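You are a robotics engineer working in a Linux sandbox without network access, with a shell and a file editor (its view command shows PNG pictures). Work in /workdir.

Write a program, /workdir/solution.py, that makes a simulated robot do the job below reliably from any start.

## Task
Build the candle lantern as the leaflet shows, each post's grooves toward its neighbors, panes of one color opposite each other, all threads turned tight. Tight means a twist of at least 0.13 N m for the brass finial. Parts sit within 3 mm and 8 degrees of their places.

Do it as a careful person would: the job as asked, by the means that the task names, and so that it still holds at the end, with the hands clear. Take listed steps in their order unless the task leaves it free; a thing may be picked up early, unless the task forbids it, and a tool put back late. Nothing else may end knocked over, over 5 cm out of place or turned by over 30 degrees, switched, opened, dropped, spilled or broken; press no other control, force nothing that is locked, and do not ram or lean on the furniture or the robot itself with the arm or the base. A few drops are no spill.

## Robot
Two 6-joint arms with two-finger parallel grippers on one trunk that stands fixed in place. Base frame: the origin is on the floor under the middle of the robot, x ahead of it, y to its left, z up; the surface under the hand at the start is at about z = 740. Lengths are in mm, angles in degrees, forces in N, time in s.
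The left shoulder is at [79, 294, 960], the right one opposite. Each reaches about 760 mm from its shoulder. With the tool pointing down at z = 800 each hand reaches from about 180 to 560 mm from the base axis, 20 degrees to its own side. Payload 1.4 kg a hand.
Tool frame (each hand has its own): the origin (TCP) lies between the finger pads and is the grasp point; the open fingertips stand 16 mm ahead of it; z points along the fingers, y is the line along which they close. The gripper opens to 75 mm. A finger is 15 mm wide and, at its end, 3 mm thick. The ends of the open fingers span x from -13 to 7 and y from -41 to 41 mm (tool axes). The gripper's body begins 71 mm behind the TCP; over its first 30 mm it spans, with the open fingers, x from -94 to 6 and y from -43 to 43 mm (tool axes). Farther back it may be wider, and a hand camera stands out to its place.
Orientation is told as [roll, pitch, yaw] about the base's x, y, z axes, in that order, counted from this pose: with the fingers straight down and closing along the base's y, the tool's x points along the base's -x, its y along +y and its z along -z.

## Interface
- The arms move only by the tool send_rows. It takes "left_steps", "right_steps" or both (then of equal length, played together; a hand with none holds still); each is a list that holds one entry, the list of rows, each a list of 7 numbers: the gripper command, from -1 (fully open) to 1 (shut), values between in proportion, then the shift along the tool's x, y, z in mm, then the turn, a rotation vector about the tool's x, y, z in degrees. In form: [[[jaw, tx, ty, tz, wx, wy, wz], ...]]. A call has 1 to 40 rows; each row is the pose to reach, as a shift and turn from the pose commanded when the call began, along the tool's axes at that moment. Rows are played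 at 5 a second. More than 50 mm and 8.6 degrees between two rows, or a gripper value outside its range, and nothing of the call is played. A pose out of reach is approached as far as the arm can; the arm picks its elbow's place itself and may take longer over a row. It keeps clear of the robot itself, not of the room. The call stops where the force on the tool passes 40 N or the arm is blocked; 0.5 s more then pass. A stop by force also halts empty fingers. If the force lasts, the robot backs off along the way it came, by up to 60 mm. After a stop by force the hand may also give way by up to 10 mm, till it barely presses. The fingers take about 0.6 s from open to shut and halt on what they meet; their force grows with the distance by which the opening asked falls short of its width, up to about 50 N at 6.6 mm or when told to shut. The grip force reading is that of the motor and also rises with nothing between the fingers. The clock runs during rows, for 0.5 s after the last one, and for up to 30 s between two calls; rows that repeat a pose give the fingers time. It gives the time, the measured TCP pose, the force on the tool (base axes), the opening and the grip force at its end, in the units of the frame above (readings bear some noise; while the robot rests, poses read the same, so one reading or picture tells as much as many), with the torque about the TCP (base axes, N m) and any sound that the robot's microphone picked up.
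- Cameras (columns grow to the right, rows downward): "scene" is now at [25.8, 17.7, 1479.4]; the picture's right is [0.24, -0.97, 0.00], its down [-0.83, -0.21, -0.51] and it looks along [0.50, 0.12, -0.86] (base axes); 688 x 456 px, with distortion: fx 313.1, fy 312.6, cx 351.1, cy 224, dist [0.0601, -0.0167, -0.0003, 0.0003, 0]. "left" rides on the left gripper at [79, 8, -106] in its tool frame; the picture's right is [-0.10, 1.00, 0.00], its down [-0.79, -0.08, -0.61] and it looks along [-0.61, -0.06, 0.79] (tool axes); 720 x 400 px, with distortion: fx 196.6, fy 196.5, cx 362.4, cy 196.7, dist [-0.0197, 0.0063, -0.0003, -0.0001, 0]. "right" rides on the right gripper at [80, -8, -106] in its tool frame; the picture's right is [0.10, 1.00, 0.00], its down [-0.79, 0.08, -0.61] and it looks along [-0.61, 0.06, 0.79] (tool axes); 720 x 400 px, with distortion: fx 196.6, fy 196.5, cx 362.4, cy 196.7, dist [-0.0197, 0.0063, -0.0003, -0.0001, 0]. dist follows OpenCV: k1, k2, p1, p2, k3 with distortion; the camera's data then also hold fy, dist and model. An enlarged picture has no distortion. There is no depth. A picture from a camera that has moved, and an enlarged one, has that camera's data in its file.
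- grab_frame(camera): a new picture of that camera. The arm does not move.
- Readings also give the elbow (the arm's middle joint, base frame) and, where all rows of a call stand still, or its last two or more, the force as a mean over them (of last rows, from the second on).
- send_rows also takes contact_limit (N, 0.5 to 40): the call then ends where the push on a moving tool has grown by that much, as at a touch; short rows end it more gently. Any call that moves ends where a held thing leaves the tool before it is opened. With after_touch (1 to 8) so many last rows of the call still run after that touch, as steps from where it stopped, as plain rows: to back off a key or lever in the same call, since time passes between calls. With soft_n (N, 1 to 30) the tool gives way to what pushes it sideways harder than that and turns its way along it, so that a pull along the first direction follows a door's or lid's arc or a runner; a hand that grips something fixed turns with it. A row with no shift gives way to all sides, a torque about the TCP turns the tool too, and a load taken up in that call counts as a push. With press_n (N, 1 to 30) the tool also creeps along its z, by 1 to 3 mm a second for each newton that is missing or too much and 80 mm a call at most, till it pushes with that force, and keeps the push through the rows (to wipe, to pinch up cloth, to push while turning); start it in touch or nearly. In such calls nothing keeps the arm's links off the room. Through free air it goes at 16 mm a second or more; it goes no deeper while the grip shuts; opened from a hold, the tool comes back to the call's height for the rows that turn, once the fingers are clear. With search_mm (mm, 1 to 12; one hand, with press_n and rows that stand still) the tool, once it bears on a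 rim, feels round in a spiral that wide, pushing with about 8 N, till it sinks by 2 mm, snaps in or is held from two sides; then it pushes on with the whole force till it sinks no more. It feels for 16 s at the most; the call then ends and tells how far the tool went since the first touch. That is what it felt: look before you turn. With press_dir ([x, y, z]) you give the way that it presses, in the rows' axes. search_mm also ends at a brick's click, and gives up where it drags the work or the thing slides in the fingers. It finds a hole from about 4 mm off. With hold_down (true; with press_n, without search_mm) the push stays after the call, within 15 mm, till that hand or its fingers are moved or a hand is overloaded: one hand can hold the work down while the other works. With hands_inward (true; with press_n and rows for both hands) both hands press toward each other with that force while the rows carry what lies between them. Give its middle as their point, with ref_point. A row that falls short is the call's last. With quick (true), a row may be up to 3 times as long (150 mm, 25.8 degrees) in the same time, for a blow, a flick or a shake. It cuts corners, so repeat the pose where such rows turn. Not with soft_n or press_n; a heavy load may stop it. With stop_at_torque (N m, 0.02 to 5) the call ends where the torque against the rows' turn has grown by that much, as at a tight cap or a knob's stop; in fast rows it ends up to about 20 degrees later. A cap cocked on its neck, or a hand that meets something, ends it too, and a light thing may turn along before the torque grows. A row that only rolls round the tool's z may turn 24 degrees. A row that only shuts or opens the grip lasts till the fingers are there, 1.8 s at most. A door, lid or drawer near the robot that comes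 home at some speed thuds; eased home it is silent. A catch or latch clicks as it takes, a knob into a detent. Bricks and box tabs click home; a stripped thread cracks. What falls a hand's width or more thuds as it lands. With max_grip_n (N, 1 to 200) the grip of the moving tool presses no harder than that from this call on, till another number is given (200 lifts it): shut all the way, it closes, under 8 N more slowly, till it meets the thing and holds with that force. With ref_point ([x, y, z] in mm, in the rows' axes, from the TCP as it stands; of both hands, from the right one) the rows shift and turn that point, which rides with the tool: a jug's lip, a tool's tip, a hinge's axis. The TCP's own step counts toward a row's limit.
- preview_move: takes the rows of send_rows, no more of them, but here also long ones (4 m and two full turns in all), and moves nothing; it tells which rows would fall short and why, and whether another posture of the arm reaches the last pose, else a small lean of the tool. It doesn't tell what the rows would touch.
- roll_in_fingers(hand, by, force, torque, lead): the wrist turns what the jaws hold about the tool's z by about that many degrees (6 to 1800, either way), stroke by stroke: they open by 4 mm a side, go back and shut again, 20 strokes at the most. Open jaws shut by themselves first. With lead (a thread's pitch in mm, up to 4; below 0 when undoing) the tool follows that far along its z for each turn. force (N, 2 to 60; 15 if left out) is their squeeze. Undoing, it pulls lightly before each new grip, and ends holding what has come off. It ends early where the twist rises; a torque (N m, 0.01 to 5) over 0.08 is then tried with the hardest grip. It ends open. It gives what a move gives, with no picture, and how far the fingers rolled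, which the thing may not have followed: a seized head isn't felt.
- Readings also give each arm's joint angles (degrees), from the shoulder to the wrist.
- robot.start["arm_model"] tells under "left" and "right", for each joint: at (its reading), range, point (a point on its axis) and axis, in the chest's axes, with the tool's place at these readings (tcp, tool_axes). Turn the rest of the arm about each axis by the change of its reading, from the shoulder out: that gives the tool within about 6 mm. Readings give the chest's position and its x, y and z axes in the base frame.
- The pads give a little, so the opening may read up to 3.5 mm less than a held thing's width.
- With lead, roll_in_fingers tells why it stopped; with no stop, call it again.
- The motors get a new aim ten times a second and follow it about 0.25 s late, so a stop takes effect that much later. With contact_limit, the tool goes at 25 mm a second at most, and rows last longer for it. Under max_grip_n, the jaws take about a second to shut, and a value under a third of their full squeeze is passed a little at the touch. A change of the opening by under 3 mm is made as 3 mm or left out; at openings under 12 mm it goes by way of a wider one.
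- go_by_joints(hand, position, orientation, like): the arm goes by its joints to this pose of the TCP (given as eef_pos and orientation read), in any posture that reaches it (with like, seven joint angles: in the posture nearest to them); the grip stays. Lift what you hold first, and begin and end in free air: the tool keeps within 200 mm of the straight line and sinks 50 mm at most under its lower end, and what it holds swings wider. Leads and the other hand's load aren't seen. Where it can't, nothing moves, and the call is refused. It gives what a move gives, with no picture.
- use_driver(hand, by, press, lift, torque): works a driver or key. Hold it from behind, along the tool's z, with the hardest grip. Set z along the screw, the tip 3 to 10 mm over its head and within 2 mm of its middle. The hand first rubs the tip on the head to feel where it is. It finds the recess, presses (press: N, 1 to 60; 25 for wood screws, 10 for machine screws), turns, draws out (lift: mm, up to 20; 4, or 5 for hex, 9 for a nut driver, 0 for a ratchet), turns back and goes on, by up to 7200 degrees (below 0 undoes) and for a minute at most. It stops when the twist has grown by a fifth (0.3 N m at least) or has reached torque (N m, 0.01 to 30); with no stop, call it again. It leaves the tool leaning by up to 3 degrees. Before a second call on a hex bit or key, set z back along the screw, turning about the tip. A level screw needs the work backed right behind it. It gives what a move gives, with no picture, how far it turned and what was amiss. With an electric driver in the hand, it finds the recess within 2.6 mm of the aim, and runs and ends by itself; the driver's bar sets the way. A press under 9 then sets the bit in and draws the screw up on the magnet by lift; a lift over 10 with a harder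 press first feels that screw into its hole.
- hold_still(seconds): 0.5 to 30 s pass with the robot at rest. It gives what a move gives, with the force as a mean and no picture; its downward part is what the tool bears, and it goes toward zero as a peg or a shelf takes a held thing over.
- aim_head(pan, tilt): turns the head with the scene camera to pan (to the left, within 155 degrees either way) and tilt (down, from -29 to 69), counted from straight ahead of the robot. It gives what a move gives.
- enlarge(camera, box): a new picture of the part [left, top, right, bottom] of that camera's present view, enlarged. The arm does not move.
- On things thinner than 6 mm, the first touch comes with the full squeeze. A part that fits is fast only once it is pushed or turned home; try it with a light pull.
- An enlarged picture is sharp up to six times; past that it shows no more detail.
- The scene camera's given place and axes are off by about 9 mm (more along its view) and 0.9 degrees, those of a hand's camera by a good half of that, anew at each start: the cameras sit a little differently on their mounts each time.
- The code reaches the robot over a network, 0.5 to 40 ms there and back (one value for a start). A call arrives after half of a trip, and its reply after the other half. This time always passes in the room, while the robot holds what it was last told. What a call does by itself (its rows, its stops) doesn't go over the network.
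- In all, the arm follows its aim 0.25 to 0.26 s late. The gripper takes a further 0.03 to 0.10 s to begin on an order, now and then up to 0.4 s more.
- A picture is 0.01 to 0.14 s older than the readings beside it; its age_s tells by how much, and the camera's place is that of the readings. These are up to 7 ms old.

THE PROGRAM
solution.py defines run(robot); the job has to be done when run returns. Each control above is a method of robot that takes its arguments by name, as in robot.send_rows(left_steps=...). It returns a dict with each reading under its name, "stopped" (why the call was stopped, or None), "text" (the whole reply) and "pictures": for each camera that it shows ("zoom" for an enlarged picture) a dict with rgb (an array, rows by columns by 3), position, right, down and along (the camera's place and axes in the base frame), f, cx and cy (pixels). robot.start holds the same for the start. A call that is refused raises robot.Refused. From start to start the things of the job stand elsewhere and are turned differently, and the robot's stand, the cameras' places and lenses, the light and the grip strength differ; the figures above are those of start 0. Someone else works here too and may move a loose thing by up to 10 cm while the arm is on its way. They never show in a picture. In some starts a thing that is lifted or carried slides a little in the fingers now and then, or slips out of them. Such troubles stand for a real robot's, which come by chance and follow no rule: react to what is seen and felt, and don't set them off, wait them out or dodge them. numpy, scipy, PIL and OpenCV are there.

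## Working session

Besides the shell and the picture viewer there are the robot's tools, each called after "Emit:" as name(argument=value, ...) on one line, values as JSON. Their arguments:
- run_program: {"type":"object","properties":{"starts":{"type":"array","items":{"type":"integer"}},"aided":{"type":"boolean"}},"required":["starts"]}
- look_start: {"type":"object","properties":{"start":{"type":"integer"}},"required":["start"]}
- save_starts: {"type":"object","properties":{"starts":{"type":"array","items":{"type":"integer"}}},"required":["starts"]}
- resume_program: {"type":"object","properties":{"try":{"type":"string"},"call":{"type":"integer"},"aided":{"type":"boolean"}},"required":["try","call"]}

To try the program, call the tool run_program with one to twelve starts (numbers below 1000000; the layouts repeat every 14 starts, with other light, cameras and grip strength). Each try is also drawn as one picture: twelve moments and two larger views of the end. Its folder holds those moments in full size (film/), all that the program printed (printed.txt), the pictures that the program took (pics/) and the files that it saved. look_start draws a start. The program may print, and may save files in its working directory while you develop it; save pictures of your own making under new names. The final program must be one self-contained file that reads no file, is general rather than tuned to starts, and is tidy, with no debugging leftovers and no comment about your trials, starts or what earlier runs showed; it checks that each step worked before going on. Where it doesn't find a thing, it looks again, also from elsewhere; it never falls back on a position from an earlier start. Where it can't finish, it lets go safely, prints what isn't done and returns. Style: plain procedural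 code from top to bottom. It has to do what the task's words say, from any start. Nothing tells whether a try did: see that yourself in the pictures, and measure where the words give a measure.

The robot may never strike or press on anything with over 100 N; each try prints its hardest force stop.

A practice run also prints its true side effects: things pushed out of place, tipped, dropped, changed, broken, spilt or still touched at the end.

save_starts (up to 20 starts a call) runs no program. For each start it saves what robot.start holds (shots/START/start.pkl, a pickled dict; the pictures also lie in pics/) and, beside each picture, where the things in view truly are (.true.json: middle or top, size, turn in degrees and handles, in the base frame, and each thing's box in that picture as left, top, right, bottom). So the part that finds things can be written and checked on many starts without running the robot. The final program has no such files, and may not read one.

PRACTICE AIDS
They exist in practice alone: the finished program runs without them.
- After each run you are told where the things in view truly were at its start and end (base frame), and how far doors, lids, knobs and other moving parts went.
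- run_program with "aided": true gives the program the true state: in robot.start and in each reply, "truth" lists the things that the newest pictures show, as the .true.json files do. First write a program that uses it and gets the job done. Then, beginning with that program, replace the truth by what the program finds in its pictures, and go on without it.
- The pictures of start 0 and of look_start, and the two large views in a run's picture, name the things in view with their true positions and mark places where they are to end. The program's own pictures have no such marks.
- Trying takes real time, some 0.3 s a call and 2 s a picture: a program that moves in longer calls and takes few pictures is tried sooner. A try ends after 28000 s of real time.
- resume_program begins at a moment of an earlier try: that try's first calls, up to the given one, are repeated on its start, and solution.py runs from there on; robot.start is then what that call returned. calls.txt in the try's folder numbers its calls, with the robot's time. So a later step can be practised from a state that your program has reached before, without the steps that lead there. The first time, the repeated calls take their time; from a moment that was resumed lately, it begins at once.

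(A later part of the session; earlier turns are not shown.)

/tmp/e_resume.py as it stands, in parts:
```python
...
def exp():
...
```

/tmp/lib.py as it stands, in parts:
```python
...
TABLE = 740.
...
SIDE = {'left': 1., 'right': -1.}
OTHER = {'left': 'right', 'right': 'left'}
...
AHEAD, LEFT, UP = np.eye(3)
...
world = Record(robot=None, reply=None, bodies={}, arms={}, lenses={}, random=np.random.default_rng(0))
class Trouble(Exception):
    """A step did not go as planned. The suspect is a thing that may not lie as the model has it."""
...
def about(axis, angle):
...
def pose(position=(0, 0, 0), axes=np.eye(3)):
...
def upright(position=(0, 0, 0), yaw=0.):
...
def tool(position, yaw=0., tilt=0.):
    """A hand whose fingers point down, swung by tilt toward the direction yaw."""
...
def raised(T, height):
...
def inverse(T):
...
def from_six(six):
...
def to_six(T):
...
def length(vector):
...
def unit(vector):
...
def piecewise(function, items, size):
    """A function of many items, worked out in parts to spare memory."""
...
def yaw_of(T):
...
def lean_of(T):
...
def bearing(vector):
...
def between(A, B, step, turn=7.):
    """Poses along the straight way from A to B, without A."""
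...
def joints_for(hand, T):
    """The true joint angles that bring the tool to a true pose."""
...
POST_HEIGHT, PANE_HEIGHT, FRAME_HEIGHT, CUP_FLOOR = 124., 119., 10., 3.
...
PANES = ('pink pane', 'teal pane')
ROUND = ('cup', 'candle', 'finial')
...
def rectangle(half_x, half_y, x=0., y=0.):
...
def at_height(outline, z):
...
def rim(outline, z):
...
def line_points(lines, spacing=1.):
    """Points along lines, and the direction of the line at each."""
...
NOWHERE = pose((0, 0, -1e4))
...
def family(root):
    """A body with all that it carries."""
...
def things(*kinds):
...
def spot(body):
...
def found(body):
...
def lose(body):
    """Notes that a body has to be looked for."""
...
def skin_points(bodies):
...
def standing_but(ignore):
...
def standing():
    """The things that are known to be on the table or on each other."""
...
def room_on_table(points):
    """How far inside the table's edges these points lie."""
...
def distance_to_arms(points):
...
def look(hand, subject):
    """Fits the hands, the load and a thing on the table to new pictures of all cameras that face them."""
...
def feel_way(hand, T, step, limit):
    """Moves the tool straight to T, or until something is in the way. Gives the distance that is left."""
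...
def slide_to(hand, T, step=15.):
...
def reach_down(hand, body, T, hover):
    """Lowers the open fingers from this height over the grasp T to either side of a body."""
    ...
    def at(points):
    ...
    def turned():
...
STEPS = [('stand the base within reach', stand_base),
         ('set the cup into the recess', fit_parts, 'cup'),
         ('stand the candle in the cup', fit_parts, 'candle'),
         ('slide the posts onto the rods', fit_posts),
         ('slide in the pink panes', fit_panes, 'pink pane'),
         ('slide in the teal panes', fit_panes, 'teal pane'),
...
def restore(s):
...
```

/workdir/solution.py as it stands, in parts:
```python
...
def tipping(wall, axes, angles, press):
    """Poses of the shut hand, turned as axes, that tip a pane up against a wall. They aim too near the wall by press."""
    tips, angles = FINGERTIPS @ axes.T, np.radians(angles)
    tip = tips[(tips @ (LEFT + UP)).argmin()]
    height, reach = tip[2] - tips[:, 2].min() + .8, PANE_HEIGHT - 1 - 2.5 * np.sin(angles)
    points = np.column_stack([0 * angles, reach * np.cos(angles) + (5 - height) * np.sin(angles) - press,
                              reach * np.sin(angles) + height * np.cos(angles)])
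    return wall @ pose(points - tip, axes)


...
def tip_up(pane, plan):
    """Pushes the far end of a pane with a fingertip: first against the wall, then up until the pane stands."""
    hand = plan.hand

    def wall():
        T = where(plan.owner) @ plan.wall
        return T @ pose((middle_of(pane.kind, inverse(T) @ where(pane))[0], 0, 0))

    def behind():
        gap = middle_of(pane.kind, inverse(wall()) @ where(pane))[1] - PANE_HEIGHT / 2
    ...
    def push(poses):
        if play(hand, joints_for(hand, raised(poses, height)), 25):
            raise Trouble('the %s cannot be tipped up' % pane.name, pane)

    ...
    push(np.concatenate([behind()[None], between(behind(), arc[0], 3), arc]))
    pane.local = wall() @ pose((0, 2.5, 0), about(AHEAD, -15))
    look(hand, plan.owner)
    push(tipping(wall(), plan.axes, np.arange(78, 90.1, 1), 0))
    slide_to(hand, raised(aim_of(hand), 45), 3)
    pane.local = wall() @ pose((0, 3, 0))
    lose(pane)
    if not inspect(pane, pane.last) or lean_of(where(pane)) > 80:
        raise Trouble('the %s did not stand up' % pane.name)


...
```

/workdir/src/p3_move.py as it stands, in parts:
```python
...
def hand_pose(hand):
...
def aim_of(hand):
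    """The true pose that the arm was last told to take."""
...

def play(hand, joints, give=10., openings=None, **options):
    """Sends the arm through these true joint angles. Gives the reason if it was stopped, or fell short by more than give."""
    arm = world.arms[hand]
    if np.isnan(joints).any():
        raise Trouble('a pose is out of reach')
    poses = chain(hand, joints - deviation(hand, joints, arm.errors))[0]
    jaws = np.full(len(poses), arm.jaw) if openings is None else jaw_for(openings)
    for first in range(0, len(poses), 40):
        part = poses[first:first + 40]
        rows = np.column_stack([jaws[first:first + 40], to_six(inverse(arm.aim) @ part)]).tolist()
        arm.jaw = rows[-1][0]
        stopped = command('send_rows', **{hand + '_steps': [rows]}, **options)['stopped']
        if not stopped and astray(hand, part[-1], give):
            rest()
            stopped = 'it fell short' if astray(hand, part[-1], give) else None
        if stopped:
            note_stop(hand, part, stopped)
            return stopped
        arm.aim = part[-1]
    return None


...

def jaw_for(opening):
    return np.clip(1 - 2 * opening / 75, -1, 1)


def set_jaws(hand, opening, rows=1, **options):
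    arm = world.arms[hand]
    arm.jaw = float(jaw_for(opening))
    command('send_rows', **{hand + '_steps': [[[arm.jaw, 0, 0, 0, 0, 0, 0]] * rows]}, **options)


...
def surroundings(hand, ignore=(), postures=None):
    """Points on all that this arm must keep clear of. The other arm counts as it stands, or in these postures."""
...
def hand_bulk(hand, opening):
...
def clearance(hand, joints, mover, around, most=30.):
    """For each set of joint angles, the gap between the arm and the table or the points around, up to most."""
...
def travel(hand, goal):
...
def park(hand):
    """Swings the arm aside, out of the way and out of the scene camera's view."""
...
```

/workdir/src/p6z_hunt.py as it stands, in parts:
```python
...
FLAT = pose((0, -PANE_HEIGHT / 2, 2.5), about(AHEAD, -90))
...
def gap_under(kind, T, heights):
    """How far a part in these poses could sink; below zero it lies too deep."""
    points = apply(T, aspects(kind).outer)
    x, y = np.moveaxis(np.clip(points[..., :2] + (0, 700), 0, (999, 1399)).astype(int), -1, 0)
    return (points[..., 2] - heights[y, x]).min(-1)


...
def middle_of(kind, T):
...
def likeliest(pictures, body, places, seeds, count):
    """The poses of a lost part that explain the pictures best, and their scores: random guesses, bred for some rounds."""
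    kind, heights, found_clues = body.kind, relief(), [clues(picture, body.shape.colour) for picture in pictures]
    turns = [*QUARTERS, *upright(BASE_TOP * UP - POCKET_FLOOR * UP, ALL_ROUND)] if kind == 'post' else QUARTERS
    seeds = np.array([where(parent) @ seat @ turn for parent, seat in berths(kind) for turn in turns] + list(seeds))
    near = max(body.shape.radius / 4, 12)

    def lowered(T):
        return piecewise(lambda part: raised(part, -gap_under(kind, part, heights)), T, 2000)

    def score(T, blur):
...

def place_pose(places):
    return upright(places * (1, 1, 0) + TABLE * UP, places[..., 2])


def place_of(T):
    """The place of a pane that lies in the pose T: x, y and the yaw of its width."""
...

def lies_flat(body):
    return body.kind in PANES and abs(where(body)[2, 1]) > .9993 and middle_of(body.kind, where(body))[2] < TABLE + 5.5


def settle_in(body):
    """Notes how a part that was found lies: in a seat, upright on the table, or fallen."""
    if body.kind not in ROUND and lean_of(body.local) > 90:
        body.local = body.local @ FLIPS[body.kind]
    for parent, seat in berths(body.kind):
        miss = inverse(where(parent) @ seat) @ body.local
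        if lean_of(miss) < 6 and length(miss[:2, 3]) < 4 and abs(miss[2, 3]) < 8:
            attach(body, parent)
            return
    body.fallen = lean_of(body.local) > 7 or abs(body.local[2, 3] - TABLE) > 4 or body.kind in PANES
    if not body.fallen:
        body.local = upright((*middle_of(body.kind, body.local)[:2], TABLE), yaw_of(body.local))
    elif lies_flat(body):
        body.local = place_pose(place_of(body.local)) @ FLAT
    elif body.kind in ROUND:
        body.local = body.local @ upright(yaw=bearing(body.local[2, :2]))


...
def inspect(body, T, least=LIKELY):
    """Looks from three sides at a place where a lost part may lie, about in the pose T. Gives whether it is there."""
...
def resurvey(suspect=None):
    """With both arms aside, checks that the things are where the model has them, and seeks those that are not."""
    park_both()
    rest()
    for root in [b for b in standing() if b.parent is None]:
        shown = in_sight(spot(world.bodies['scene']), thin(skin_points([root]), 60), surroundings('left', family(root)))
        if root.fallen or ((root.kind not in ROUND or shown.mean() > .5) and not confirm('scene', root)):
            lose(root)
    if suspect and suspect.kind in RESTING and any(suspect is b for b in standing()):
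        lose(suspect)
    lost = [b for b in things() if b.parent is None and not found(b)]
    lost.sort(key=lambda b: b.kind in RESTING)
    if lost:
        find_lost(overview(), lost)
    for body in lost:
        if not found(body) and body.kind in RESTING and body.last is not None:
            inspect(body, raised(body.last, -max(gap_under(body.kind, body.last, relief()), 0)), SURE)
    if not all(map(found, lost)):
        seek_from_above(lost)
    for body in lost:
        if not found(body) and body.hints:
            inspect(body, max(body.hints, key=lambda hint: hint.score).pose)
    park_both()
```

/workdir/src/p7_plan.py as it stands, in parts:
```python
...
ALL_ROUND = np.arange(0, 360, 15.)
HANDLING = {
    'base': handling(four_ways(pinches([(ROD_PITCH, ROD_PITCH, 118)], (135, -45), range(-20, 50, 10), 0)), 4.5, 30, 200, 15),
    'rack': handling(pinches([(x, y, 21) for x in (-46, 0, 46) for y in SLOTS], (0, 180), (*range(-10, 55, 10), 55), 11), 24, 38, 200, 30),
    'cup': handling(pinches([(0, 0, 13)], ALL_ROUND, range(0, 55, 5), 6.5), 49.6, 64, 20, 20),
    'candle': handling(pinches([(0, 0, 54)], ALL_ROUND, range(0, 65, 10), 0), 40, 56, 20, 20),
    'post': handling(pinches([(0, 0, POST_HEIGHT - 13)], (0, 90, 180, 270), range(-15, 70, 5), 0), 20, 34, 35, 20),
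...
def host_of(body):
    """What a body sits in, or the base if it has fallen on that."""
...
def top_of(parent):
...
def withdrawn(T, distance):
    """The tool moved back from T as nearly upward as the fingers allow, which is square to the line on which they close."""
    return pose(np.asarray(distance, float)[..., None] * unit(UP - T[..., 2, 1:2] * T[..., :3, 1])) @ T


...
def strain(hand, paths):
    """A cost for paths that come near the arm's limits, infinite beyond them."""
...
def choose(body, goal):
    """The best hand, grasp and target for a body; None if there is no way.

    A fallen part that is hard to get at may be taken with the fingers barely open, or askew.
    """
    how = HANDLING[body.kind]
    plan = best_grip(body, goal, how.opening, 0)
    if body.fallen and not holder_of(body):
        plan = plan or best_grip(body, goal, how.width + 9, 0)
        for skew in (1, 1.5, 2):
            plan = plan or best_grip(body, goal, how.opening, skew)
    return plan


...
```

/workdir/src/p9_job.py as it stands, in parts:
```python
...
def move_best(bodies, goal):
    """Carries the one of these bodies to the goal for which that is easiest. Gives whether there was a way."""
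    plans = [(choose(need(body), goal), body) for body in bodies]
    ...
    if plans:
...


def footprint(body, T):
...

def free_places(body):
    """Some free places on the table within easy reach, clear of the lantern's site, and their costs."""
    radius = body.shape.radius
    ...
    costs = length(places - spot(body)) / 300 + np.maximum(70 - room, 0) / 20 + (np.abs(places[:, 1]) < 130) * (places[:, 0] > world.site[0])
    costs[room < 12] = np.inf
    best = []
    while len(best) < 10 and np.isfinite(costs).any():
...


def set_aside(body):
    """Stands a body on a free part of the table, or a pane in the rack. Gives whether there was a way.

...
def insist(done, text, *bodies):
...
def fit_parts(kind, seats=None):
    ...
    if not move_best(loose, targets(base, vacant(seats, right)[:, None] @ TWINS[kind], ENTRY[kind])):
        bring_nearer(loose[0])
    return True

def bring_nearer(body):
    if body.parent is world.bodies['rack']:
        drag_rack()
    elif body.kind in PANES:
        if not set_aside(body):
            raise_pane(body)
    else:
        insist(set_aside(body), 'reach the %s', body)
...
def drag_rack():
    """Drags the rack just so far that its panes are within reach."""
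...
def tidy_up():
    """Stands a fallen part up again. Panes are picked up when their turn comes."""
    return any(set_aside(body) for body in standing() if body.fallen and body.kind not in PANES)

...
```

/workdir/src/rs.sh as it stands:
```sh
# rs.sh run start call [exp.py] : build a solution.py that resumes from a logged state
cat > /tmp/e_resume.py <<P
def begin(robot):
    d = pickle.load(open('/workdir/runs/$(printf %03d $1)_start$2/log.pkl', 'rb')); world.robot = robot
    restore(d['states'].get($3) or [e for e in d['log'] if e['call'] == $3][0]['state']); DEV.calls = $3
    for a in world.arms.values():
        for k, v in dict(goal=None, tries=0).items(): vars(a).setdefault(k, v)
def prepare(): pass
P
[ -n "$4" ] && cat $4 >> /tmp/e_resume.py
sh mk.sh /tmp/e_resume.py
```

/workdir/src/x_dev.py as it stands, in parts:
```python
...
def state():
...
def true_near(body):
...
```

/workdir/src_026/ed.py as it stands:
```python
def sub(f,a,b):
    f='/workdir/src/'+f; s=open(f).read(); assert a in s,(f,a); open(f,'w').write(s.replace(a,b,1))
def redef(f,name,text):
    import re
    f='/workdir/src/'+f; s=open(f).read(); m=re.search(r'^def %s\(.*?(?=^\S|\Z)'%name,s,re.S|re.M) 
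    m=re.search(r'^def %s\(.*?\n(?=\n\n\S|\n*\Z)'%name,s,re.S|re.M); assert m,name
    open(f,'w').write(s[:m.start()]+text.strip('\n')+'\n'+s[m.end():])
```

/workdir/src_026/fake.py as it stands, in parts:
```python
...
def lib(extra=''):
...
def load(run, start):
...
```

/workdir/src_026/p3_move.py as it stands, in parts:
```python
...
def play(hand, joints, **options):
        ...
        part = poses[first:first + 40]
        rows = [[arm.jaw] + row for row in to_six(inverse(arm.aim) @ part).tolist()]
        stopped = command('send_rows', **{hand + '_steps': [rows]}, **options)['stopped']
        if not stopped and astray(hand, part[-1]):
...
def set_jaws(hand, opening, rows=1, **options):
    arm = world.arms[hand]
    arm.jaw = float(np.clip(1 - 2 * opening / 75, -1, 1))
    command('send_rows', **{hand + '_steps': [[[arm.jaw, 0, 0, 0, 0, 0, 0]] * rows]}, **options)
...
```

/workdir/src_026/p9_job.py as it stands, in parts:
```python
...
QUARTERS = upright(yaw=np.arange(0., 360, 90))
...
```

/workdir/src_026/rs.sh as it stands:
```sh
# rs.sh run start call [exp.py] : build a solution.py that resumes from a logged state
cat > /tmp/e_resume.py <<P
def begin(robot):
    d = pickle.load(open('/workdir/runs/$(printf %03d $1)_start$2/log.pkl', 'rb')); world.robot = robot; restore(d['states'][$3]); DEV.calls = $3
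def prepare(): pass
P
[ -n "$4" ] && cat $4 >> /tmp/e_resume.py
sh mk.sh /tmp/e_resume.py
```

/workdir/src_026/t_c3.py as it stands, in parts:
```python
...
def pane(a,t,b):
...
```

```bash
cd /workdir/src; mv p8y_pane.py old_pane.txt; cat > p8x_push.py <<'E'
# ---------------------------------------------------------------- pushing parts that cannot be gripped

FINGERTIPS = at_height(rectangle(5.5, 2.8, -.5), 16)
PUSHING = (tool(np.zeros(3), ALL_ROUND[::2, None, None], np.arange(0., 61, 15)[:, None])
           @ pose(axes=about(AHEAD, np.array([0., 20, -20])))).reshape(-1, 4, 4)
SKIM = 1.3


def floor_room(bodies):
    """A map of how far each square mm of the table is from these bodies; negative within them."""
    taken = (relief(bodies) > TABLE).astype(np.uint8)
    return cv2.distanceTransform(1 - taken, cv2.DIST_L2, 3) - cv2.distanceTransform(taken, cv2.DIST_L2, 3)


def awkwardness(points):
    """A cost for places on the table that are hard to reach, or near its edge."""
    beyond = np.maximum(np.abs(distance_to_arms(points) - 380) - 130, 0) + np.maximum(250 - points[..., 0], 0)
    return beyond / 40 + np.maximum(45 - room_on_table(points), 0) / 5


def plan_push(body, points):
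    """The best hand and its poses for leading the shut fingertips through these points; None if there is no way."""
    tips = apply(PUSHING, FINGERTIPS)
    lowest = tips[..., 2:] < tips[..., 2:].min(1, keepdims=True) + .5
    paths = pose(points - ((tips * lowest).sum(1) / lowest.sum(1))[:, None]) @ PUSHING[:, None]
    hover, best = max(top_of(host_of(body)) - points[0, 2], 20) + 30, None
    whole = np.concatenate([raised(paths[:, :1], hover * np.array([1, .6, .3, 0])), paths[:, :0:-2], raised(paths[:, -1:], hover * np.array([.5, 1]))], 1)
    for hand in SIDE:
        mover, before, after = hand_bulk(hand, 0), surroundings(hand, [], []), surroundings(hand, [body], [])
        costs = strain(hand, whole) + (180 - lean_of(PUSHING)) / 30
        for g in np.argsort(costs)[:60]:
            if costs[g] >= (best.cost if best else np.inf):
                break
            joints = joints_for(hand, raised(whole[g], 3))
            gap = min(clearance(hand, joints[:4], mover, before, 10).min(), clearance(hand, joints[4:], mover, after, 10).min())
            if gap > 2 and costs[g] + (10 - gap) / 5 < (best.cost if best else np.inf):
                best = Record(hand=hand, path=paths[g], hover=hover, on_table=points[0, 2] < TABLE + 3, cost=costs[g] + (10 - gap) / 5)
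    return best


def touch_down(hand, body, T):
    """Lowers the fingertips from above until they touch the table, which they should in the pose T. Gives the error."""
    slide_to(hand, raised(T, 35))
    if feel_way(hand, raised(T, 8), 5, 6) > 3 or feel_way(hand, raised(T, -6), 1.5, 3) > 9.5:
        raise Trouble('something is in the way of the fingers at the %s' % body.name, body)
    return hand_pose(hand)[2, 3] - T[2, 3]


def push(body, plan, move):
    """Pushes a part with the shut fingertips, by which it should make this move, and looks where it has got to."""
    hand, planned = plan.hand, middle_of(body.kind, where(body))
    park(OTHER[hand])
    set_jaws(hand, 0, max_grip_n=20)
    travel(hand, joints_for(hand, raised(plan.path[0], plan.hover)))
    look(hand, body)
    path = pose(middle_of(body.kind, where(body)) - planned) @ plan.path
    if plan.on_table:
        path = raised(path, touch_down(hand, body, raised(path[0], -SKIM)))
    else:
        reach_down(hand, body, path[0], plan.hover)
    stopped = play(hand, joints_for(hand, np.concatenate([path[:1]] + [between(a, b, 5) for a, b in zip(path, path[1:])])), contact_limit=8)
    slide_to(hand, pose(3 * unit(path[-2] - path[-1])[:3, 3].clip(-1, 1)) @ aim_of(hand))
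    slide_to(hand, raised(aim_of(hand), plan.hover), 10)
    body.local = move @ body.local
    if lies_flat(body) and not stopped:
        with suppress(Trouble):
            return look(hand, body)
    lose(body)
    if not inspect(body, body.last):
        raise Trouble('the %s is not where it was pushed' % body.name)


def nudge(body):
    """Pushes a part straight out into the open, off whatever it lies on. Gives whether there was a way."""
    others, options = standing_but([body]), []
    heights, room = relief(others), floor_room(others)
    skin, middle, steps = skin_points([body]), middle_of(body.kind, where(body)), np.arange(0., 160, 5)
    for way in about(UP, ALL_ROUND) @ AHEAD:
        moved = skin + steps[:, None, None] * way
        clashes = (moved[..., 2] < on_map(heights, moved) - 4).sum(1)
        costs = steps / 120 + awkwardness(middle + steps[:, None] * way) + (40 - np.clip(on_map(room, moved).min(1), -25, 40)) / 12
        costs += 100 * (np.maximum.accumulate(clashes) > clashes[0] + 2) + 100 * (steps < 25)
        rolling = body.fallen * (body.kind in ROUND) * (1 - abs(where(body)[:3, 2] @ way))
        distance, across = steps[costs.argmin()], np.cross(UP, way)
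        for aside in np.linspace(-.7, .7, 5) * np.abs((skin - middle) @ across).max():
            strip = skin[np.abs((skin - middle) @ across - aside) < 5]
            if costs.min() < 100 and len(strip):
                points = middle + aside * across + way * (((strip - middle) @ way).min() + np.linspace(-13, distance - 4, 9)[:, None])
                points[:, 2] = max(on_map(heights, points).max() + SKIM, strip[:, 2].min() - 4)
                if points[0, 2] < strip[:, 2].max() - 3:
                    options.append((costs.min() + abs(aside) / 25 + rolling + world.random.uniform(), points, pose(distance * way)))
    for _, points, move in sorted(options, key=lambda option: option[0])[:40]:
        plan = plan_push(body, points)
        if plan:
            push(body, plan, move)
            return True
    return False


E
cat > p8y_pane.py <<'E'
# ---------------------------------------------------------------- raising a pane that lies flat
# Such a pane is too wide for the fingers. It is pushed to a side of the lantern and tipped up against that.
# Points on the table are complex numbers here, and so are turns.

WALLS = np.concatenate([QUARTERS @ pose((x, 70, 0)) for x in (-30, 0, 30)])
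PANE_RIM = line_points(rim(rectangle(44.5, PANE_HEIGHT / 2), 0), 14)[0] @ (1, 1j, 0)
PANE_RIM = np.append(PANE_RIM, rectangle(44.5, PANE_HEIGHT / 2) @ (1, 1j))


def edge_pushes():
    """How a pane shifts and turns, step by step, when it is pushed at points of its edge, and the way of the fingertips."""
    points = np.append(np.linspace(-34, 34, 5) - .5j * PANE_HEIGHT, np.linspace(-49j, 49j, 5) - 44.5)
    points, inward = np.append(points, -points).repeat(3)[:, None], np.repeat([1j, 1, -1j, -1], 15)[:, None]
    ways = inward * np.exp(1j * np.radians(np.tile((-12, 0, 12), 20)))[:, None]
    rates, steps = (points.conj() * ways).imag / np.abs(PANE_RIM).max() ** 2, np.arange(12., 109, 12)
    shifts, turns = np.cumsum(12 * ways * np.exp(1j * rates * (steps - 6)), 1), np.exp(1j * rates * steps)
    return Record(shifts=shifts, turns=turns, tips=np.hstack([points - 13 * inward, points - 4 * inward, shifts + turns * (points - 4 * inward)]))


EDGE_PUSHES = edge_pushes()


def as_points(numbers, height=0.):
    return np.stack([numbers.real, numbers.imag, np.full(np.shape(numbers), TABLE + height)], -1)


def as_numbers(T):
    """The middle of a pane that lies in the pose T, and the direction of its width."""
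    return middle_of(PANES[0], T) @ (1, 1j, 0), T[:3, 2] @ (-1j, 1, 0)


def tipping(wall, axes, angles, press):
    """Poses of the shut hand, turned as axes, that tip a pane up against a wall. They aim too near the wall by press."""
    tips, angles = FINGERTIPS @ axes.T, np.radians(angles)
    tip = tips[(tips @ (LEFT + UP)).argmin()]
    height, reach = tip[2] - tips[:, 2].min() + .8, PANE_HEIGHT - 1 - 2.5 * np.sin(angles)
    points = np.column_stack([0 * angles, reach * np.cos(angles) + (5 - height) * np.sin(angles) - press,
                              reach * np.sin(angles) + height * np.cos(angles)])
    return wall @ pose(points - tip, axes)


def tipping_plans(ignore):
    """For each place at the lantern where a pane can be tipped up, the best hand and how that is turned."""
    turns = [(about(AHEAD, -14) @ tool(np.zeros(3), yaw + aside, tilt)[:3, :3], abs(aside) / 40 + tilt / 40)
             for yaw in (0, 180) for aside in (0, 25, -25) for tilt in (0, 15, 30, 45)]
    plans, room = {}, floor_room(standing_but(ignore))
    for hand in SIDE:
        mover, around = hand_bulk(hand, 0), surroundings(hand, ignore, [])
        for k, wall in enumerate(where(world.bodies['base']) @ WALLS):
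            middle, turn = as_numbers(wall @ pose((0, PANE_HEIGHT / 2 + 12, 0)) @ FLAT)
            if on_map(room, as_points(middle + turn * PANE_RIM)).min() < 2 or room_on_table(as_points(middle + 75j * turn)) < 3:
                continue
            for axes, cost in turns:
                path = tipping(wall, axes, np.linspace(0, 90, 7), 0)
                path = np.concatenate([raised(pose(28 * wall[:3, 1]) @ path[0], np.array([50, 3])), path[1:], raised(path[-1:], 40)])
                cost += strain(hand, path)
                if cost < (plans[k].cost if k in plans else np.inf):
                    gap = clearance(hand, joints_for(hand, path), mover, around, 12).min()
                    cost += (12 - gap) ** 2 / 100 if gap > 1 else np.inf
                    if cost < (plans[k].cost if k in plans else np.inf):
                        plans[k] = Record(hand=hand, axes=axes, wall=WALLS[k], middle=middle, turn=turn, cost=cost)
    return list(plans.values())


def misfit(plan, middle, turn):
    """How far a pane lies from where it can be tipped up, along the wall, across it and in its turn; up to 1 will do."""
    shift = (middle - plan.middle) / plan.turn
    return np.abs([shift.real / 18, shift.imag / 13, np.degrees(np.angle((turn / plan.turn) ** 2)) / 2 / 10])


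def push_routes(pane, plans):
    """Searches for a few pushes in a row that bring a pane to a wall. Gives the first ones of such routes, best first."""
    room, (middle, turn) = floor_room(standing_but([pane])), as_numbers(where(pane))
    margin = min(on_map(room, as_points(middle + turn * PANE_RIM)).min(), 6)
    shape, totals = EDGE_PUSHES.shifts.shape, np.full(EDGE_PUSHES.shifts.size, np.inf)

    def onward(states):
        middles, turns, costs, firsts = states.T[..., None, None]
        tips = as_points(middles + turns * EDGE_PUSHES.tips)
        middles, turns = middles + turns * EDGE_PUSHES.shifts, turns * EDGE_PUSHES.turns
        gaps = on_map(room, as_points(middles[..., None] + turns[..., None] * PANE_RIM)).min(-1)
        cramped = np.maximum(14 - on_map(room, tips), 0) + 100 * (room_on_table(tips) < 3) * (np.arange(shape[1] + 2) == 0)
        steps = .06 + np.maximum(margin - gaps, 0) / 2 + awkwardness(as_points(middles)) / 6 + cramped[..., 2:] / 8
        costs = costs + 1 + cramped[..., :1] / 2 + np.cumsum(steps + 100 * (np.abs(np.angle(EDGE_PUSHES.turns)) > .8), -1)
        firsts = np.where(firsts.real < 0, np.arange(totals.size).reshape(shape), firsts)
        states = np.stack([middles, turns, costs, firsts], -1).reshape(-1, 4)
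        return states[states[:, 2].real < 25]

    states = np.array([(middle, turn, 0, -1)])
    for _ in range(6):
        states = piecewise(onward, states, 40)
        middles, turns, costs, firsts = *states.T[:2], states[:, 2].real, states[:, 3].real.astype(int)
        hopes = np.full(len(states), np.inf)
        for plan in plans:
            miss = misfit(plan, middles, turns)
            np.minimum.at(totals, firsts, np.where(miss.max(0) < .7, costs + plan.cost + miss.mean(0), np.inf))
            hopes = np.minimum(hopes, costs + plan.cost + length(miss.T) / 4)
        order = np.argsort(hopes)[:20000]
        cells = np.round([middles.real / 16, middles.imag / 16, np.angle(turns ** 2) * 3]).T[order]
        states = states[order[np.sort(np.unique(cells, axis=0, return_index=True)[1])[:400]]]
        if np.isfinite(totals).sum() > 20:
            break
    return [np.unravel_index(k, shape) for k in np.argsort(totals)[:min(np.isfinite(totals).sum(), 25)]]


def push_toward_wall(pane, plans):
    """Gives whether there was a way."""
    middle, turn = as_numbers(where(pane))
    for kind, step in push_routes(pane, plans):
        plan = plan_push(pane, as_points(middle + turn * EDGE_PUSHES.tips[kind, :step + 3], SKIM))
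        if plan:
            end = upright(as_points(middle + turn * EDGE_PUSHES.shifts[kind, step]), np.degrees(np.angle(EDGE_PUSHES.turns[kind, step])))
            push(pane, plan, end @ pose(-as_points(middle)))
            return True
    return False


def tip_up(pane, plan):
    """Pushes the far end of a pane with a fingertip: first against the wall, then up until the pane stands."""
    hand, base = plan.hand, world.bodies['base']

    def wall():
        T = where(base) @ plan.wall
        return T @ pose((middle_of(pane.kind, inverse(T) @ where(pane))[0], 0, 0))

    def behind():
        return tipping(wall(), plan.axes, [0], PANE_HEIGHT / 2 - middle_of(pane.kind, inverse(wall()) @ where(pane))[1] - 10)[0]

    def follow(poses):
        if play(hand, joints_for(hand, raised(poses, height)), 25):
            raise Trouble('the %s cannot be tipped up' % pane.name, pane)

    park(OTHER[hand])
    set_jaws(hand, 0, max_grip_n=20)
    travel(hand, joints_for(hand, raised(behind(), 50)))
    look(hand, base)
    look(hand, pane)
    height = touch_down(hand, pane, behind()) + 1.2
    angles = np.concatenate([[0, 0, .5, 1.5], np.arange(3, 71, 2.5)])
    arc = tipping(wall(), plan.axes, angles, 13 - angles / 12)
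    follow(np.concatenate([behind()[None], between(behind(), arc[0], 3), arc]))
    pane.local = wall() @ pose((0, 2.5, 0), about(AHEAD, -15))
    look(hand, base)
    follow(tipping(wall(), plan.axes, np.arange(78, 90.1, 1), 0))
    slide_to(hand, raised(aim_of(hand), 45), 3)
    pane.local = wall() @ pose((0, 3, 0))
    lose(pane)
    if not inspect(pane, pane.last) or lean_of(where(pane)) > 80:
        raise Trouble('the %s did not stand up' % pane.name)


def raise_pane(pane):
    """Takes the next step toward standing a flat pane up: clears its way, pushes it or tips it. Gives whether there was one."""
    light = [b for b in things(*ROUND, 'frame') if found(b) and b.parent is None]
    plans, (middle, turn) = tipping_plans([pane] + light), as_numbers(where(pane))
    if not plans:
        return False
    nearest = min(plans, key=lambda plan: plan.cost + abs(plan.middle - middle) / 100)
    lane = as_points(np.append(np.linspace(middle, nearest.middle, 12), nearest.middle + 30j * nearest.turn))
    if any(length(footprint(b, where(b))[:, None, :2] - lane[:, :2]).min() < 75 and set_aside(b, lane) for b in light):
        return True
    plans = tipping_plans([pane])
    ready = [plan for plan in plans if misfit(plan, middle, turn).max() < 1]
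    if ready:
        tip_up(pane, min(ready, key=lambda plan: plan.cost))
    return bool(ready or plans and push_toward_wall(pane, plans))


E
python3 - <<'E'
from ed import *
f='p6z_hunt.py'
redef(f,'relief','''
def relief(bodies):
    """A map of the table: for each square mm, the height of those of the bodies that stand there."""
    heights = np.full((1400, 1000), TABLE, np.float32)
    for solid in sorted((apply(where(b), s) for b in bodies for s in b.shape.solids), key=lambda s: s[:, 2].max()):
        cv2.fillConvexPoly(heights, cv2.convexHull((solid[:, :2] + (0, 700)).astype(np.int32)), solid[:, 2].max())
    return heights


def on_map(values, points):
    return values[np.clip(points[..., 1] + 700, 0, 1399).astype(int), np.clip(points[..., 0], 0, 999).astype(int)]


def supports():
    """The relief of all that a part may rest on."""
    return cv2.erode(relief(standing()), np.ones((5, 5)))
''')
sub(f,'''    x, y = np.moveaxis(np.clip(points[..., :2] + (0, 700), 0, (999, 1399)).astype(int), -1, 0)
    return (points[..., 2] - heights[y, x]).min(-1)''','''    return (points[..., 2] - on_map(heights, points)).min(-1)''')
sub(f,'body.kind, relief(), [','body.kind, supports(), [')
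sub(f,'body.last, relief())','body.last, supports())')
s=open(f).read(); a=s.index('def place_pose'); b=s.index('def lies_flat'); open(f,'w').write(s[:a]+s[b:])
sub(f,'body.local = place_pose(place_of(body.local)) @ FLAT','body.local = upright((*middle_of(body.kind, body.local)[:2], TABLE), bearing(body.local[:3, 2]) - 90) @ FLAT')
f='p7_plan.py'
sub(f,'''    """The tool moved back from T as nearly upward as the fingers allow, which is square to the line on which they close."""
    return pose(np.asarray(distance, float)[..., None] * unit(UP - T[..., 2, 1:2] * T[..., :3, 1])) @ T''','''    """The tool moved back from T as nearly upward as the fingers allow, which is square to the line on which they close."""
    slope = T[..., 2, 1:2]
    return pose(np.asarray(distance, float)[..., None] * unit(UP - slope * T[..., :3, 1] - slope ** 2 * T[..., :3, 2])) @ T''')
sub(f,'''    how = HANDLING[body.kind]
    plan = best_grip''','''    if lies_flat(body):
        return None
    how = HANDLING[body.kind]
    plan = best_grip''')
f='p9_job.py'
sub(f,'''def free_places(body):
    """Some free places on the table within easy reach, clear of the lantern's site, and their costs."""''','''def free_places(body, lane):
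    """Some free places on the table within easy reach, clear of the lantern's site and of a lane, and their costs."""''')
sub(f,'''    costs[room < 12] = np.inf
''','''    costs += 2 * (np.abs(places - world.site)[:, :2] < (85 + radius, 215 + radius)).all(1) * (places[:, 1] * spot(world.bodies['rack'])[1] > 0)
    costs[(room < 12) | (cKDTree(lane).query(places)[0] < 85 + radius)] = np.inf
''')
sub(f,'def set_aside(body):','def set_aside(body, lane=NOWHERE[None, :3, 3]):')
sub(f,'free_places(body)\n    leans','free_places(body, lane)\n    leans')
redef(f,'bring_nearer','''
def bring_nearer(body):
    if body.parent is world.bodies['rack']:
        drag_rack()
    else:
        insist(set_aside(body) or lies_flat(body) and raise_pane(body) or body.parent is None and nudge(body), 'reach the %s', body)
''')
sub(f,'any(set_aside(body) for body in standing()','any(set_aside(body) or nudge(body) for body in standing()')
sub('p8x_push.py','pose(3 * unit(path[-2] - path[-1])[:3, 3].clip(-1, 1))','pose(3 * unit((path[-2] - path[-1])[:3, 3]))')
sub('p3_move.py','def play(hand, joints, give=10., openings=None, **options):','def play(hand, joints, give=10., **options):')
sub('p3_move.py','''    jaws = np.full(len(poses), arm.jaw) if openings is None else jaw_for(openings)
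''','')
sub('p3_move.py','''        rows = np.column_stack([jaws[first:first + 40], to_six(inverse(arm.aim) @ part)]).tolist()
        arm.jaw = rows[-1][0]
''','''        rows = [[arm.jaw] + row for row in to_six(inverse(arm.aim) @ part).tolist()]
''')
sub('p3_move.py','''def jaw_for(opening):
    return np.clip(1 - 2 * opening / 75, -1, 1)


''','')
sub('p3_move.py','float(jaw_for(opening))','float(np.clip(1 - 2 * opening / 75, -1, 1))')
E
cat > t_x.py <<'E'
# flat panes at random places, ideal pushes with noise
from fake import *
exec(lib()); rng=np.random.default_rng(int(sys.argv[1]))
def carry(b,g,p): b.local=p.target; world.o+=' ^'+b.kind[:2]
def push(b,p,move):
    m=middle_of(b.kind,where(b)); six=to_six(pose(-m)@move@pose(m)); six[[0,1,5]]*=rng.normal(1,.1,3); six[[0,1,5]]+=rng.normal(0,2,3)
    b.local=pose(m)@from_six(six)@pose(-m)@b.local; world.o+=' %s%d/%d/%.1f'%(p.hand[0],length(six[:2]),six[5],p.cost)
def tip_up(b,p): world.o+=' TIP'; b.fallen=False
for L in map(int,sys.argv[2:]):
  for n in (0,3):
    restore(pickle.load(open('/workdir/cases/L%d_%d.st'%(L,n),'rb'))); pane=family(world.bodies['rack'])[1]; lose(pane); base=world.bodies['base']; room=floor_room(standing()); t=time.time()
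    for k in range(9999):
        m=spot(base)+(spot(world.bodies['rack'])-spot(base))*rng.uniform(-.3,1)+rng.normal(0,70,3)*(1,1,0); pane.local=upright(m,rng.uniform(0,360))@FLAT; a,b=as_numbers(pane.local)
        if on_map(room,as_points(a+b*PANE_RIM)).min()>0 and room_on_table(m)>30 and on_map(room,m)>40: break
    pane.fallen=True; world.o='L%d %d %s %d:'%(L,n,(m-spot(base))[:2].round(),np.degrees(np.angle(b**2))/2)
    for k in range(12):
        if not pane.fallen: break
        if not (raise_pane(pane) or (setattr(world,'o',world.o+' NUDGE') or nudge(pane))): world.o+=' FAIL'; break
    print(world.o,'%ds'%(time.time()-t),flush=True)
import resource; print(resource.getrusage(0).ru_maxrss//1024)
E
export OMP_NUM_THREADS=1; (python3 t_x.py 1 0 1 2 3 4 5 6 > /tmp/a.txt 2>&1 & python3 t_x.py 1 7 8 9 10 11 12 13 > /tmp/b.txt 2>&1; wait); cat /tmp/a.txt /tmp/b.txt
```

```text
L0 0 [ 93. 175.] -67: l46/30/0.5 l78/39/0.5 TIP 1s
L0 3 [211. 340.] 10: l110/-19/1.0 l97/44/1.2 l89/-17/0.6 l34/-18/1.2 TIP 3s
L1 0 [ 36. 157.] 77: l53/-24/0.5 l49/-19/0.5 l59/-40/1.2 ^fi TIP 3s
L1 3 [   8. -140.] -65: ^fi r51/27/0.9 r61/41/1.3 TIP 4s
L2 0 [ 43. 159.] 9: ^fi l54/-1/0.7 TIP 2s
L2 3 [242. 133.] 33: ^fi l92/-41/1.2 l99/-2/1.0 l23/13/0.5 TIP 4s
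L3 0 [ 81. 150.] -41: l60/29/0.5 l34/8/0.5 TIP 1s
L3 3 [ 87. 207.] -62: l87/41/0.5 l34/17/0.5 ^fi TIP 3s
L4 0 [ 84. 245.] 36: l74/-30/0.5 l64/-3/0.5 TIP 1s
L4 3 [ 54. 315.] 61: l105/-25/0.5 l100/-30/0.5 TIP 1s
L5 0 [122. 355.] 37: ^fi ^fi l46/-28/0.6 l86/-17/1.3 l99/15/0.5 TIP 7s
L5 3 [141.  38.] -12: ^fi ^fi l69/-19/1.6 l21/-12/0.7 l89/47/0.6 TIP 7s
L6 0 [  8. 149.] -79: l52/36/0.6 l59/25/0.5 l22/8/0.5 TIP 1s
L6 3 [ 92. 294.] -33: l96/4/0.5 l67/40/0.5 l27/-16/1.2 TIP 2s
188
L7 0 [ 99. 172.] -67: l45/30/0.6 l100/37/0.7 TIP 1s
L7 3 [  8. 321.] 52: l42/-27/0.5 l84/1/0.5 l77/-25/0.5 TIP 1s
L8 0 [147.  30.] -56: ^fr ^fi NUDGE l91/-1/2.1 NUDGE l112/-1/1.3 NUDGE l22/-4/0.7 NUDGE l30/-1/0.8 NUDGE l23/0/1.2 NUDGE l24/-2/1.2 NUDGE l32/0/0.5 NUDGE l25/-2/1.2 NUDGE l38/-4/1.2 NUDGE l25/1/0.5 16s
L8 3 [ 65. 156.] 23: ^fi NUDGE l29/0/0.7 NUDGE l24/0/0.5 NUDGE l27/2/0.6 NUDGE l25/0/0.5 NUDGE l24/0/1.2 NUDGE l23/1/0.5 NUDGE l29/0/1.2 NUDGE l28/1/0.5 NUDGE l22/-1/1.2 NUDGE l26/0/0.6 NUDGE l24/0/0.8 15s
L9 0 [156. 159.] -26: l111/34/0.7 TIP 0s
L9 3 [201. 279.] -41: l109/-23/1.2 l51/13/0.5 l90/36/0.5 l37/14/1.5 TIP 4s
L10 0 [ 90. 208.] 20: l32/5/0.5 l64/-27/0.5 TIP 1s
L10 3 [ -64. -199.] -76: r25/10/0.5 ^fr r96/46/0.6 r59/19/0.7 TIP 5s
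L11 0 [215.  96.] -62: l76/-16/1.4 l56/-9/0.8 TIP 1s
L11 3 [ 49. 410.] 4: l105/-1/0.5 l103/1/0.5 l70/-3/0.5 l54/16/0.5 l31/-18/0.5 TIP 5s
L12 0 [  2. 302.] 74: ^fr l82/-42/0.8 l73/-32/0.5 l11/-1/0.5 TIP 3s
L12 3 [-46. 248.] -26: ^fr l60/-12/0.7 l46/28/0.6 l36/9/0.5 TIP 3s
L13 0 [-50. 135.] 81: l38/-26/1.4 l50/-14/1.4 l80/-35/0.9 TIP 4s
L13 3 [107. 420.] 15: ^fi l95/-45/0.5 l74/-5/0.5 l103/36/0.5 l95/26/0.5 l81/-24/0.6 TIP 10s
192
```

```bash
cd /workdir/src; cat >> x_dev.py <<'E'
def pl(b): return np.append(middle_of(b.kind, where(b)), [np.degrees(np.angle(as_numbers(where(b))[1] ** 2)) / 2, lean_of(where(b))]) if found(b) else None
MORE = dict(push=(lambda b, p, m: (b.name, p.hand, 'cost %.1f' % p.cost, pl(b), '->', middle_of(b.kind, m @ where(b)), 'turn %.0f' % yaw_of(m), STATES.__setitem__(DEV.calls, state()) or ''), lambda r, b, p, m: (pl(b), true_near(b))),
            tip_up=(lambda p, q: (q.hand, 'cost %.1f' % q.cost, misfit(q, *as_numbers(where(p))), STATES.__setitem__(DEV.calls, state()) or ''), lambda r, p, q: (pl(p), true_near(p))),
            touch_down=(None, lambda r, *a: ('%.1f' % r,)), nudge=(lambda b: (b.name, pl(b)), lambda r, b: (r,)))
E
cat > e_pane4.py <<'E'
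def exp():
    pane = [b for b in things(*PANES) if b.fallen][0]; world.done = 1
    m, t = as_numbers(where(pane))
    for kind, step in ((0, 5), (17, 4)):
        m, t = as_numbers(where(pane)); plan = plan_push(pane, as_points(m + t * EDGE_PUSHES.tips[kind + 30, :step + 3], SKIM))
        end = upright(as_points(m + t * EDGE_PUSHES.shifts[kind + 30, step]), np.degrees(np.angle(EDGE_PUSHES.turns[kind + 30, step])))
        if plan: push(pane, plan, end @ pose(-as_points(m)))
def step():
    pane = [b for b in things(*PANES) if b.fallen]
    return pane and (bring_nearer(pane[0]) or True)
STEPS[:] = [('x', exp), ('y', step)]
def clear_hands(): pass
E
sh rs.sh 29 84 256 e_pane4.py; cat > last.sh <<'E'
cd /workdir/runs; grep -vE "feel_way|^ *[0-9]+ +[0-9]+s travel|  watch|likeliest|STOP in row.*touch" $(ls -d 0*|tail -1)/trace.txt | sed 's/  */ /g; s/\.0\b//g' | cut -c1-${1:-190}
E
```

```text
(no output)
```

Emit:
resume_program(try="029_start84", call=256, aided=true)

```text
start 84: the program ran to its end; ended at 587 s after 165 calls; force stops 0; side effects: none; picture: runs/044_start84/film.png
truly, at the start (base frame, mm): lantern base middle [500.0, 213.0, 820.0], turned -87.0 degrees; grooved post middle [552.0, 37.0, 814.0], turned -85.0 degrees; grooved post middle [556.0, -13.0, 814.0], turned -85.0 degrees; grooved post middle [561.0, -62.0, 814.0], turned -85.0 degrees; grooved post middle [565.0, -112.0, 814.0], turned -85.0 degrees; candle cup middle [603.0, 373.0, 749.0], turned -162.0 degrees; pillar candle middle [349.0, 234.0, 774.0], turned 71.0 degrees; pink pane middle [370.0, 373.0, 808.0], turned -53.0 degrees; teal pane middle [442.0, 427.0, 808.0], turned -53.0 degrees; pink pane middle [410.0, 403.0, 808.0], turned -53.0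 degrees; teal pane middle [482.0, 456.0, 808.0], turned -53.0 degrees; top frame middle [356.0, -18.0, 745.0], turned -120.0 degrees; brass finial middle [415.0, -203.0, 752.0], turned -11.0 degrees; brass finial middle [615.0, 93.0, 752.0], turned 78.0 degrees; brass finial middle [497.0, -207.0, 752.0], turned 117.0 degrees; brass finial middle [669.0, -161.0, 752.0], turned -103.0 degrees
truly, at the end (base frame, mm): lantern base middle [336.0, 1.0, 820.0], turned -91.0 degrees; grooved post middle [556.0, -13.0, 814.0], turned -85.0 degrees; grooved post middle [561.0, -62.0, 814.0], turned -85.0 degrees; grooved post middle [565.0, -112.0, 814.0], turned -85.0 degrees; candle cup middle [337.0, 1.0, 765.0], turned -149.0 degrees; pillar candle middle [336.0, 1.0, 794.0], turned 54.0 degrees; pink pane middle [370.0, 373.0, 808.0], turned -53.0 degrees; teal pane middle [445.0, 429.0, 808.0], turned -53.0 degrees; pink pane middle [410.0, 403.0, 808.0], turned -53.0 degrees; teal pane middle [482.0, 457.0, 808.0], turned -53.0 degrees; top frame middle [412.0, -383.0, 745.0], turned 150.0 degrees; brass finial middle [669.0, -161.0, 752.0], turned -103.0 degrees; pane holder middle [426.0, 415.0, 754.0], turned -53.0 degrees; leaflet middle [787.0, 156.0, 873.0], turned -96.0 degrees; scent bottle middle [867.0, 496.0, 779.0], turned -85.0 degrees; scent bottle middle [849.0, 561.0, 779.0], turned -90.0 degrees
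```

```bash
sh /workdir/src/last.sh
```

```text
 256 353s persist exp 
 256 353s push pane 2 left cost 0.6 [349.8 218.2 741.5 0.3 90. ] -> [325.9 150.6 741.5] turn -16 
 261 362s look l n2 pane 2 0.74/396 drift 0.9/0.2 off 1.2 at [ 350.9 159.1 741.5 -0.3 -126.8 -126.9]
 265 368s touch_down 1
 271 377s look l n2 pane 2 0.66/456 drift 1.1/0.3 off 0.8 at [301.1 104.5 741.6 25.4 113.8 113.9]
 271 377s push [325.9 158.6 741.6 -24.6 90. ] [([331, 154, 742], -24, 90)]
 271 377s push pane 2 left cost 0.5 [325.9 158.6 741.6 -24.6 90. ] -> [266.3 159.2 741.6] turn 24 
 276 382s look l n2 pane 2 0.79/336 drift 1.5/0.2 off 0.8 at [301.1 104.5 741.6 25.3 113.8 114. ]
 280 388s touch_down 0.9
 286 397s look l n2 pane 2 0.71/284 drift 1.9/0.2 off 0.7 at [ 266.9 94.1 741.6 0.2 -126.7 -126.7]
 286 397s push [266.2 153.6 741.6 0.7 90. ] [([272, 149, 742], 1, 90)]
 286 397s persist step 
 286 397s push pane 2 right cost 1.6 [266.2 153.6 741.6 0.7 90. ] -> [284.6 210.6 741.6] turn -13 
 292 414s look r n2 pane 2 0.71/251 drift 0.6/0.1 off 1.1 at [ 266.6 94.4 741.6 -0. -126.8 -126.7]
 296 419s touch_down 1.6
 302 427s look r n2 pane 2 0.50/191 drift 1.2/0.3 off 1.1 at [266. 154. 741.7 14.9 120.3 120.3]
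 302 427s push [280. 211.8 741.6 -13.6 90. ] [([283, 206, 742], -15, 90)]
 302 427s push pane 2 left cost 0.6 [280. 211.8 741.6 -13.6 90. ] -> [311.7 194.7 741.6] turn -5 
 308 443s look l n2 pane 2 0.85/268 drift 1.6/0.1 off 0.6 at [262.6 152.6 741.7 16.6 119.3 119.3]
 312 449s touch_down 0.8
 318 455s look l n2 pane 2 0.78/284 drift 1.9/0.2 off 0.5 at [288.2 139.5 741.7 22.3 115.8 115.9]
 318 455s push [309.9 195. 741.6 -21.3 90.1] [([315, 192, 742], -21, 90)]
 318 455s push pane 2 left cost 0.5 [309.9 195. 741.6 -21.3 90.1] -> [299.2 148.3 741.6] turn 17 
 323 461s look l n2 pane 2 0.86/456 drift 1.1/0.4 off 0.5 at [288.7 140.9 741.7 22.3 115.8 115.9]
 327 467s touch_down -0.3
 333 475s look l n2 pane 2 0.54/400 drift 3/0.5 off 0.1 at [305. 94.2 741.6 4. 126. 125.9]
 333 475s push [308.2 153.7 741.5 -3.1 90. ] [([314, 150, 742], -2, 90)]
 333 475s tip_up left cost 0.3 [0.3 0.4 0.2] 
 338 478s look l n2 base 0.93/920 drift 1.2/0.1 off 0.7 at [329.6 6.4 740. 0. 0. -91.2]
 341 479s look l n2 pane 2 0.71/434 drift 1.8/0.3 off 0.3 at [305.2 95.1 741.6 4. 126. 125.9]
 344 484s touch_down -1.2
 349 496s look l n2 base 0.92/949 drift 1.2/0.2 off 0.8 at [329.6 5.2 740. 0. -0. -91. ]
 358 514s recognise pane 2 True [307.8 77.3 800.6] lean 1 fallen None score 1.14 TRUE [([313, 73, 800], -1, 1)]
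 358 514s tip_up [307.8 77.3 800.6 1.5 1.3] [([313, 73, 800], -1, 1)]
 358 514s carry pane 2 left tilt 30 cost 1.2 to [ 0. 22.5 8. 0. 0. 0. ] real 124
 364 529s look l n2 pane 2 0.81/296 drift 0.5/0.1 off 0.5 at [307.9 78.4 740. 1.3 -0. -0.9]
 369 536s take width 4.4
 377 554s look l n3 pane 2 0.80/356 rack 0.82/758 drift 0.8/0.2 off 0.7 slide [ 0.3 0.7 0.1 0.5 -149.4 0.6] miss [ -0.8 0.9 131.2 -0.1 0.7 0. ]
 383 560s look l n3 pane 2 0.74/354 rack 0.81/1095 drift 0.3/0.3 off 0.7 slide [ -0.7 0.1 -0.2 -0. -149.8 0.3] miss [ 0.8 -0.2 36.2 -0.1 -0.2 0.1]
 389 564s look l n3 pane 2 0.78/348 rack 0.82/1092 drift 0.6/0.3 off 0.7 slide [ 0. -0. 0. 0.2 -149.2 0.6] miss [ 0.1 -1.4 26.6 -0.2 -0.1 0.1]
 395 568s look l n3 pane 2 0.77/346 rack 0.81/1095 drift 0.8/0.3 off 0.3 slide [ 0. -0. -0. 0.2 -149.3 0.7] miss [-0.2 -1.3 24.8 -0.2 -0.1 0.1]
 401 571s look l n3 pane 2 0.77/346 rack 0.80/1095 drift 0.6/0.3 off 0.4 slide [ -0. -0. 0. 0.2 -149.3 0.7] miss [-0.2 -1.3 24.7 -0.2 -0. 0.1]
 407 574s look l n3 pane 2 0.76/346 rack 0.80/1093 drift 0.4/0.3 off 0.4 slide [ 0. 0.1 -0. 0.1 -149.4 0.6] miss [-0.2 -1.2 24.7 -0.2 -0.1 0.2]
 413 579s look l n3 pane 2 0.73/328 rack 0.80/1188 drift 0.2/0.2 off 0.4 slide [ 0.1 0. -0.3 0.2 -149.4 0.7] miss [ 0.3 0.5 12.3 -0.1 -0. 0.2]
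 421 586s look l n3 rack 0.78/1150 pane 2 0.74/308 drift 0.5/0.4 off 0.4 at [-0.1 23.2 8.6 0. 0. -0.1]
 421 586s END real 201 cpu 16 MB 238
```

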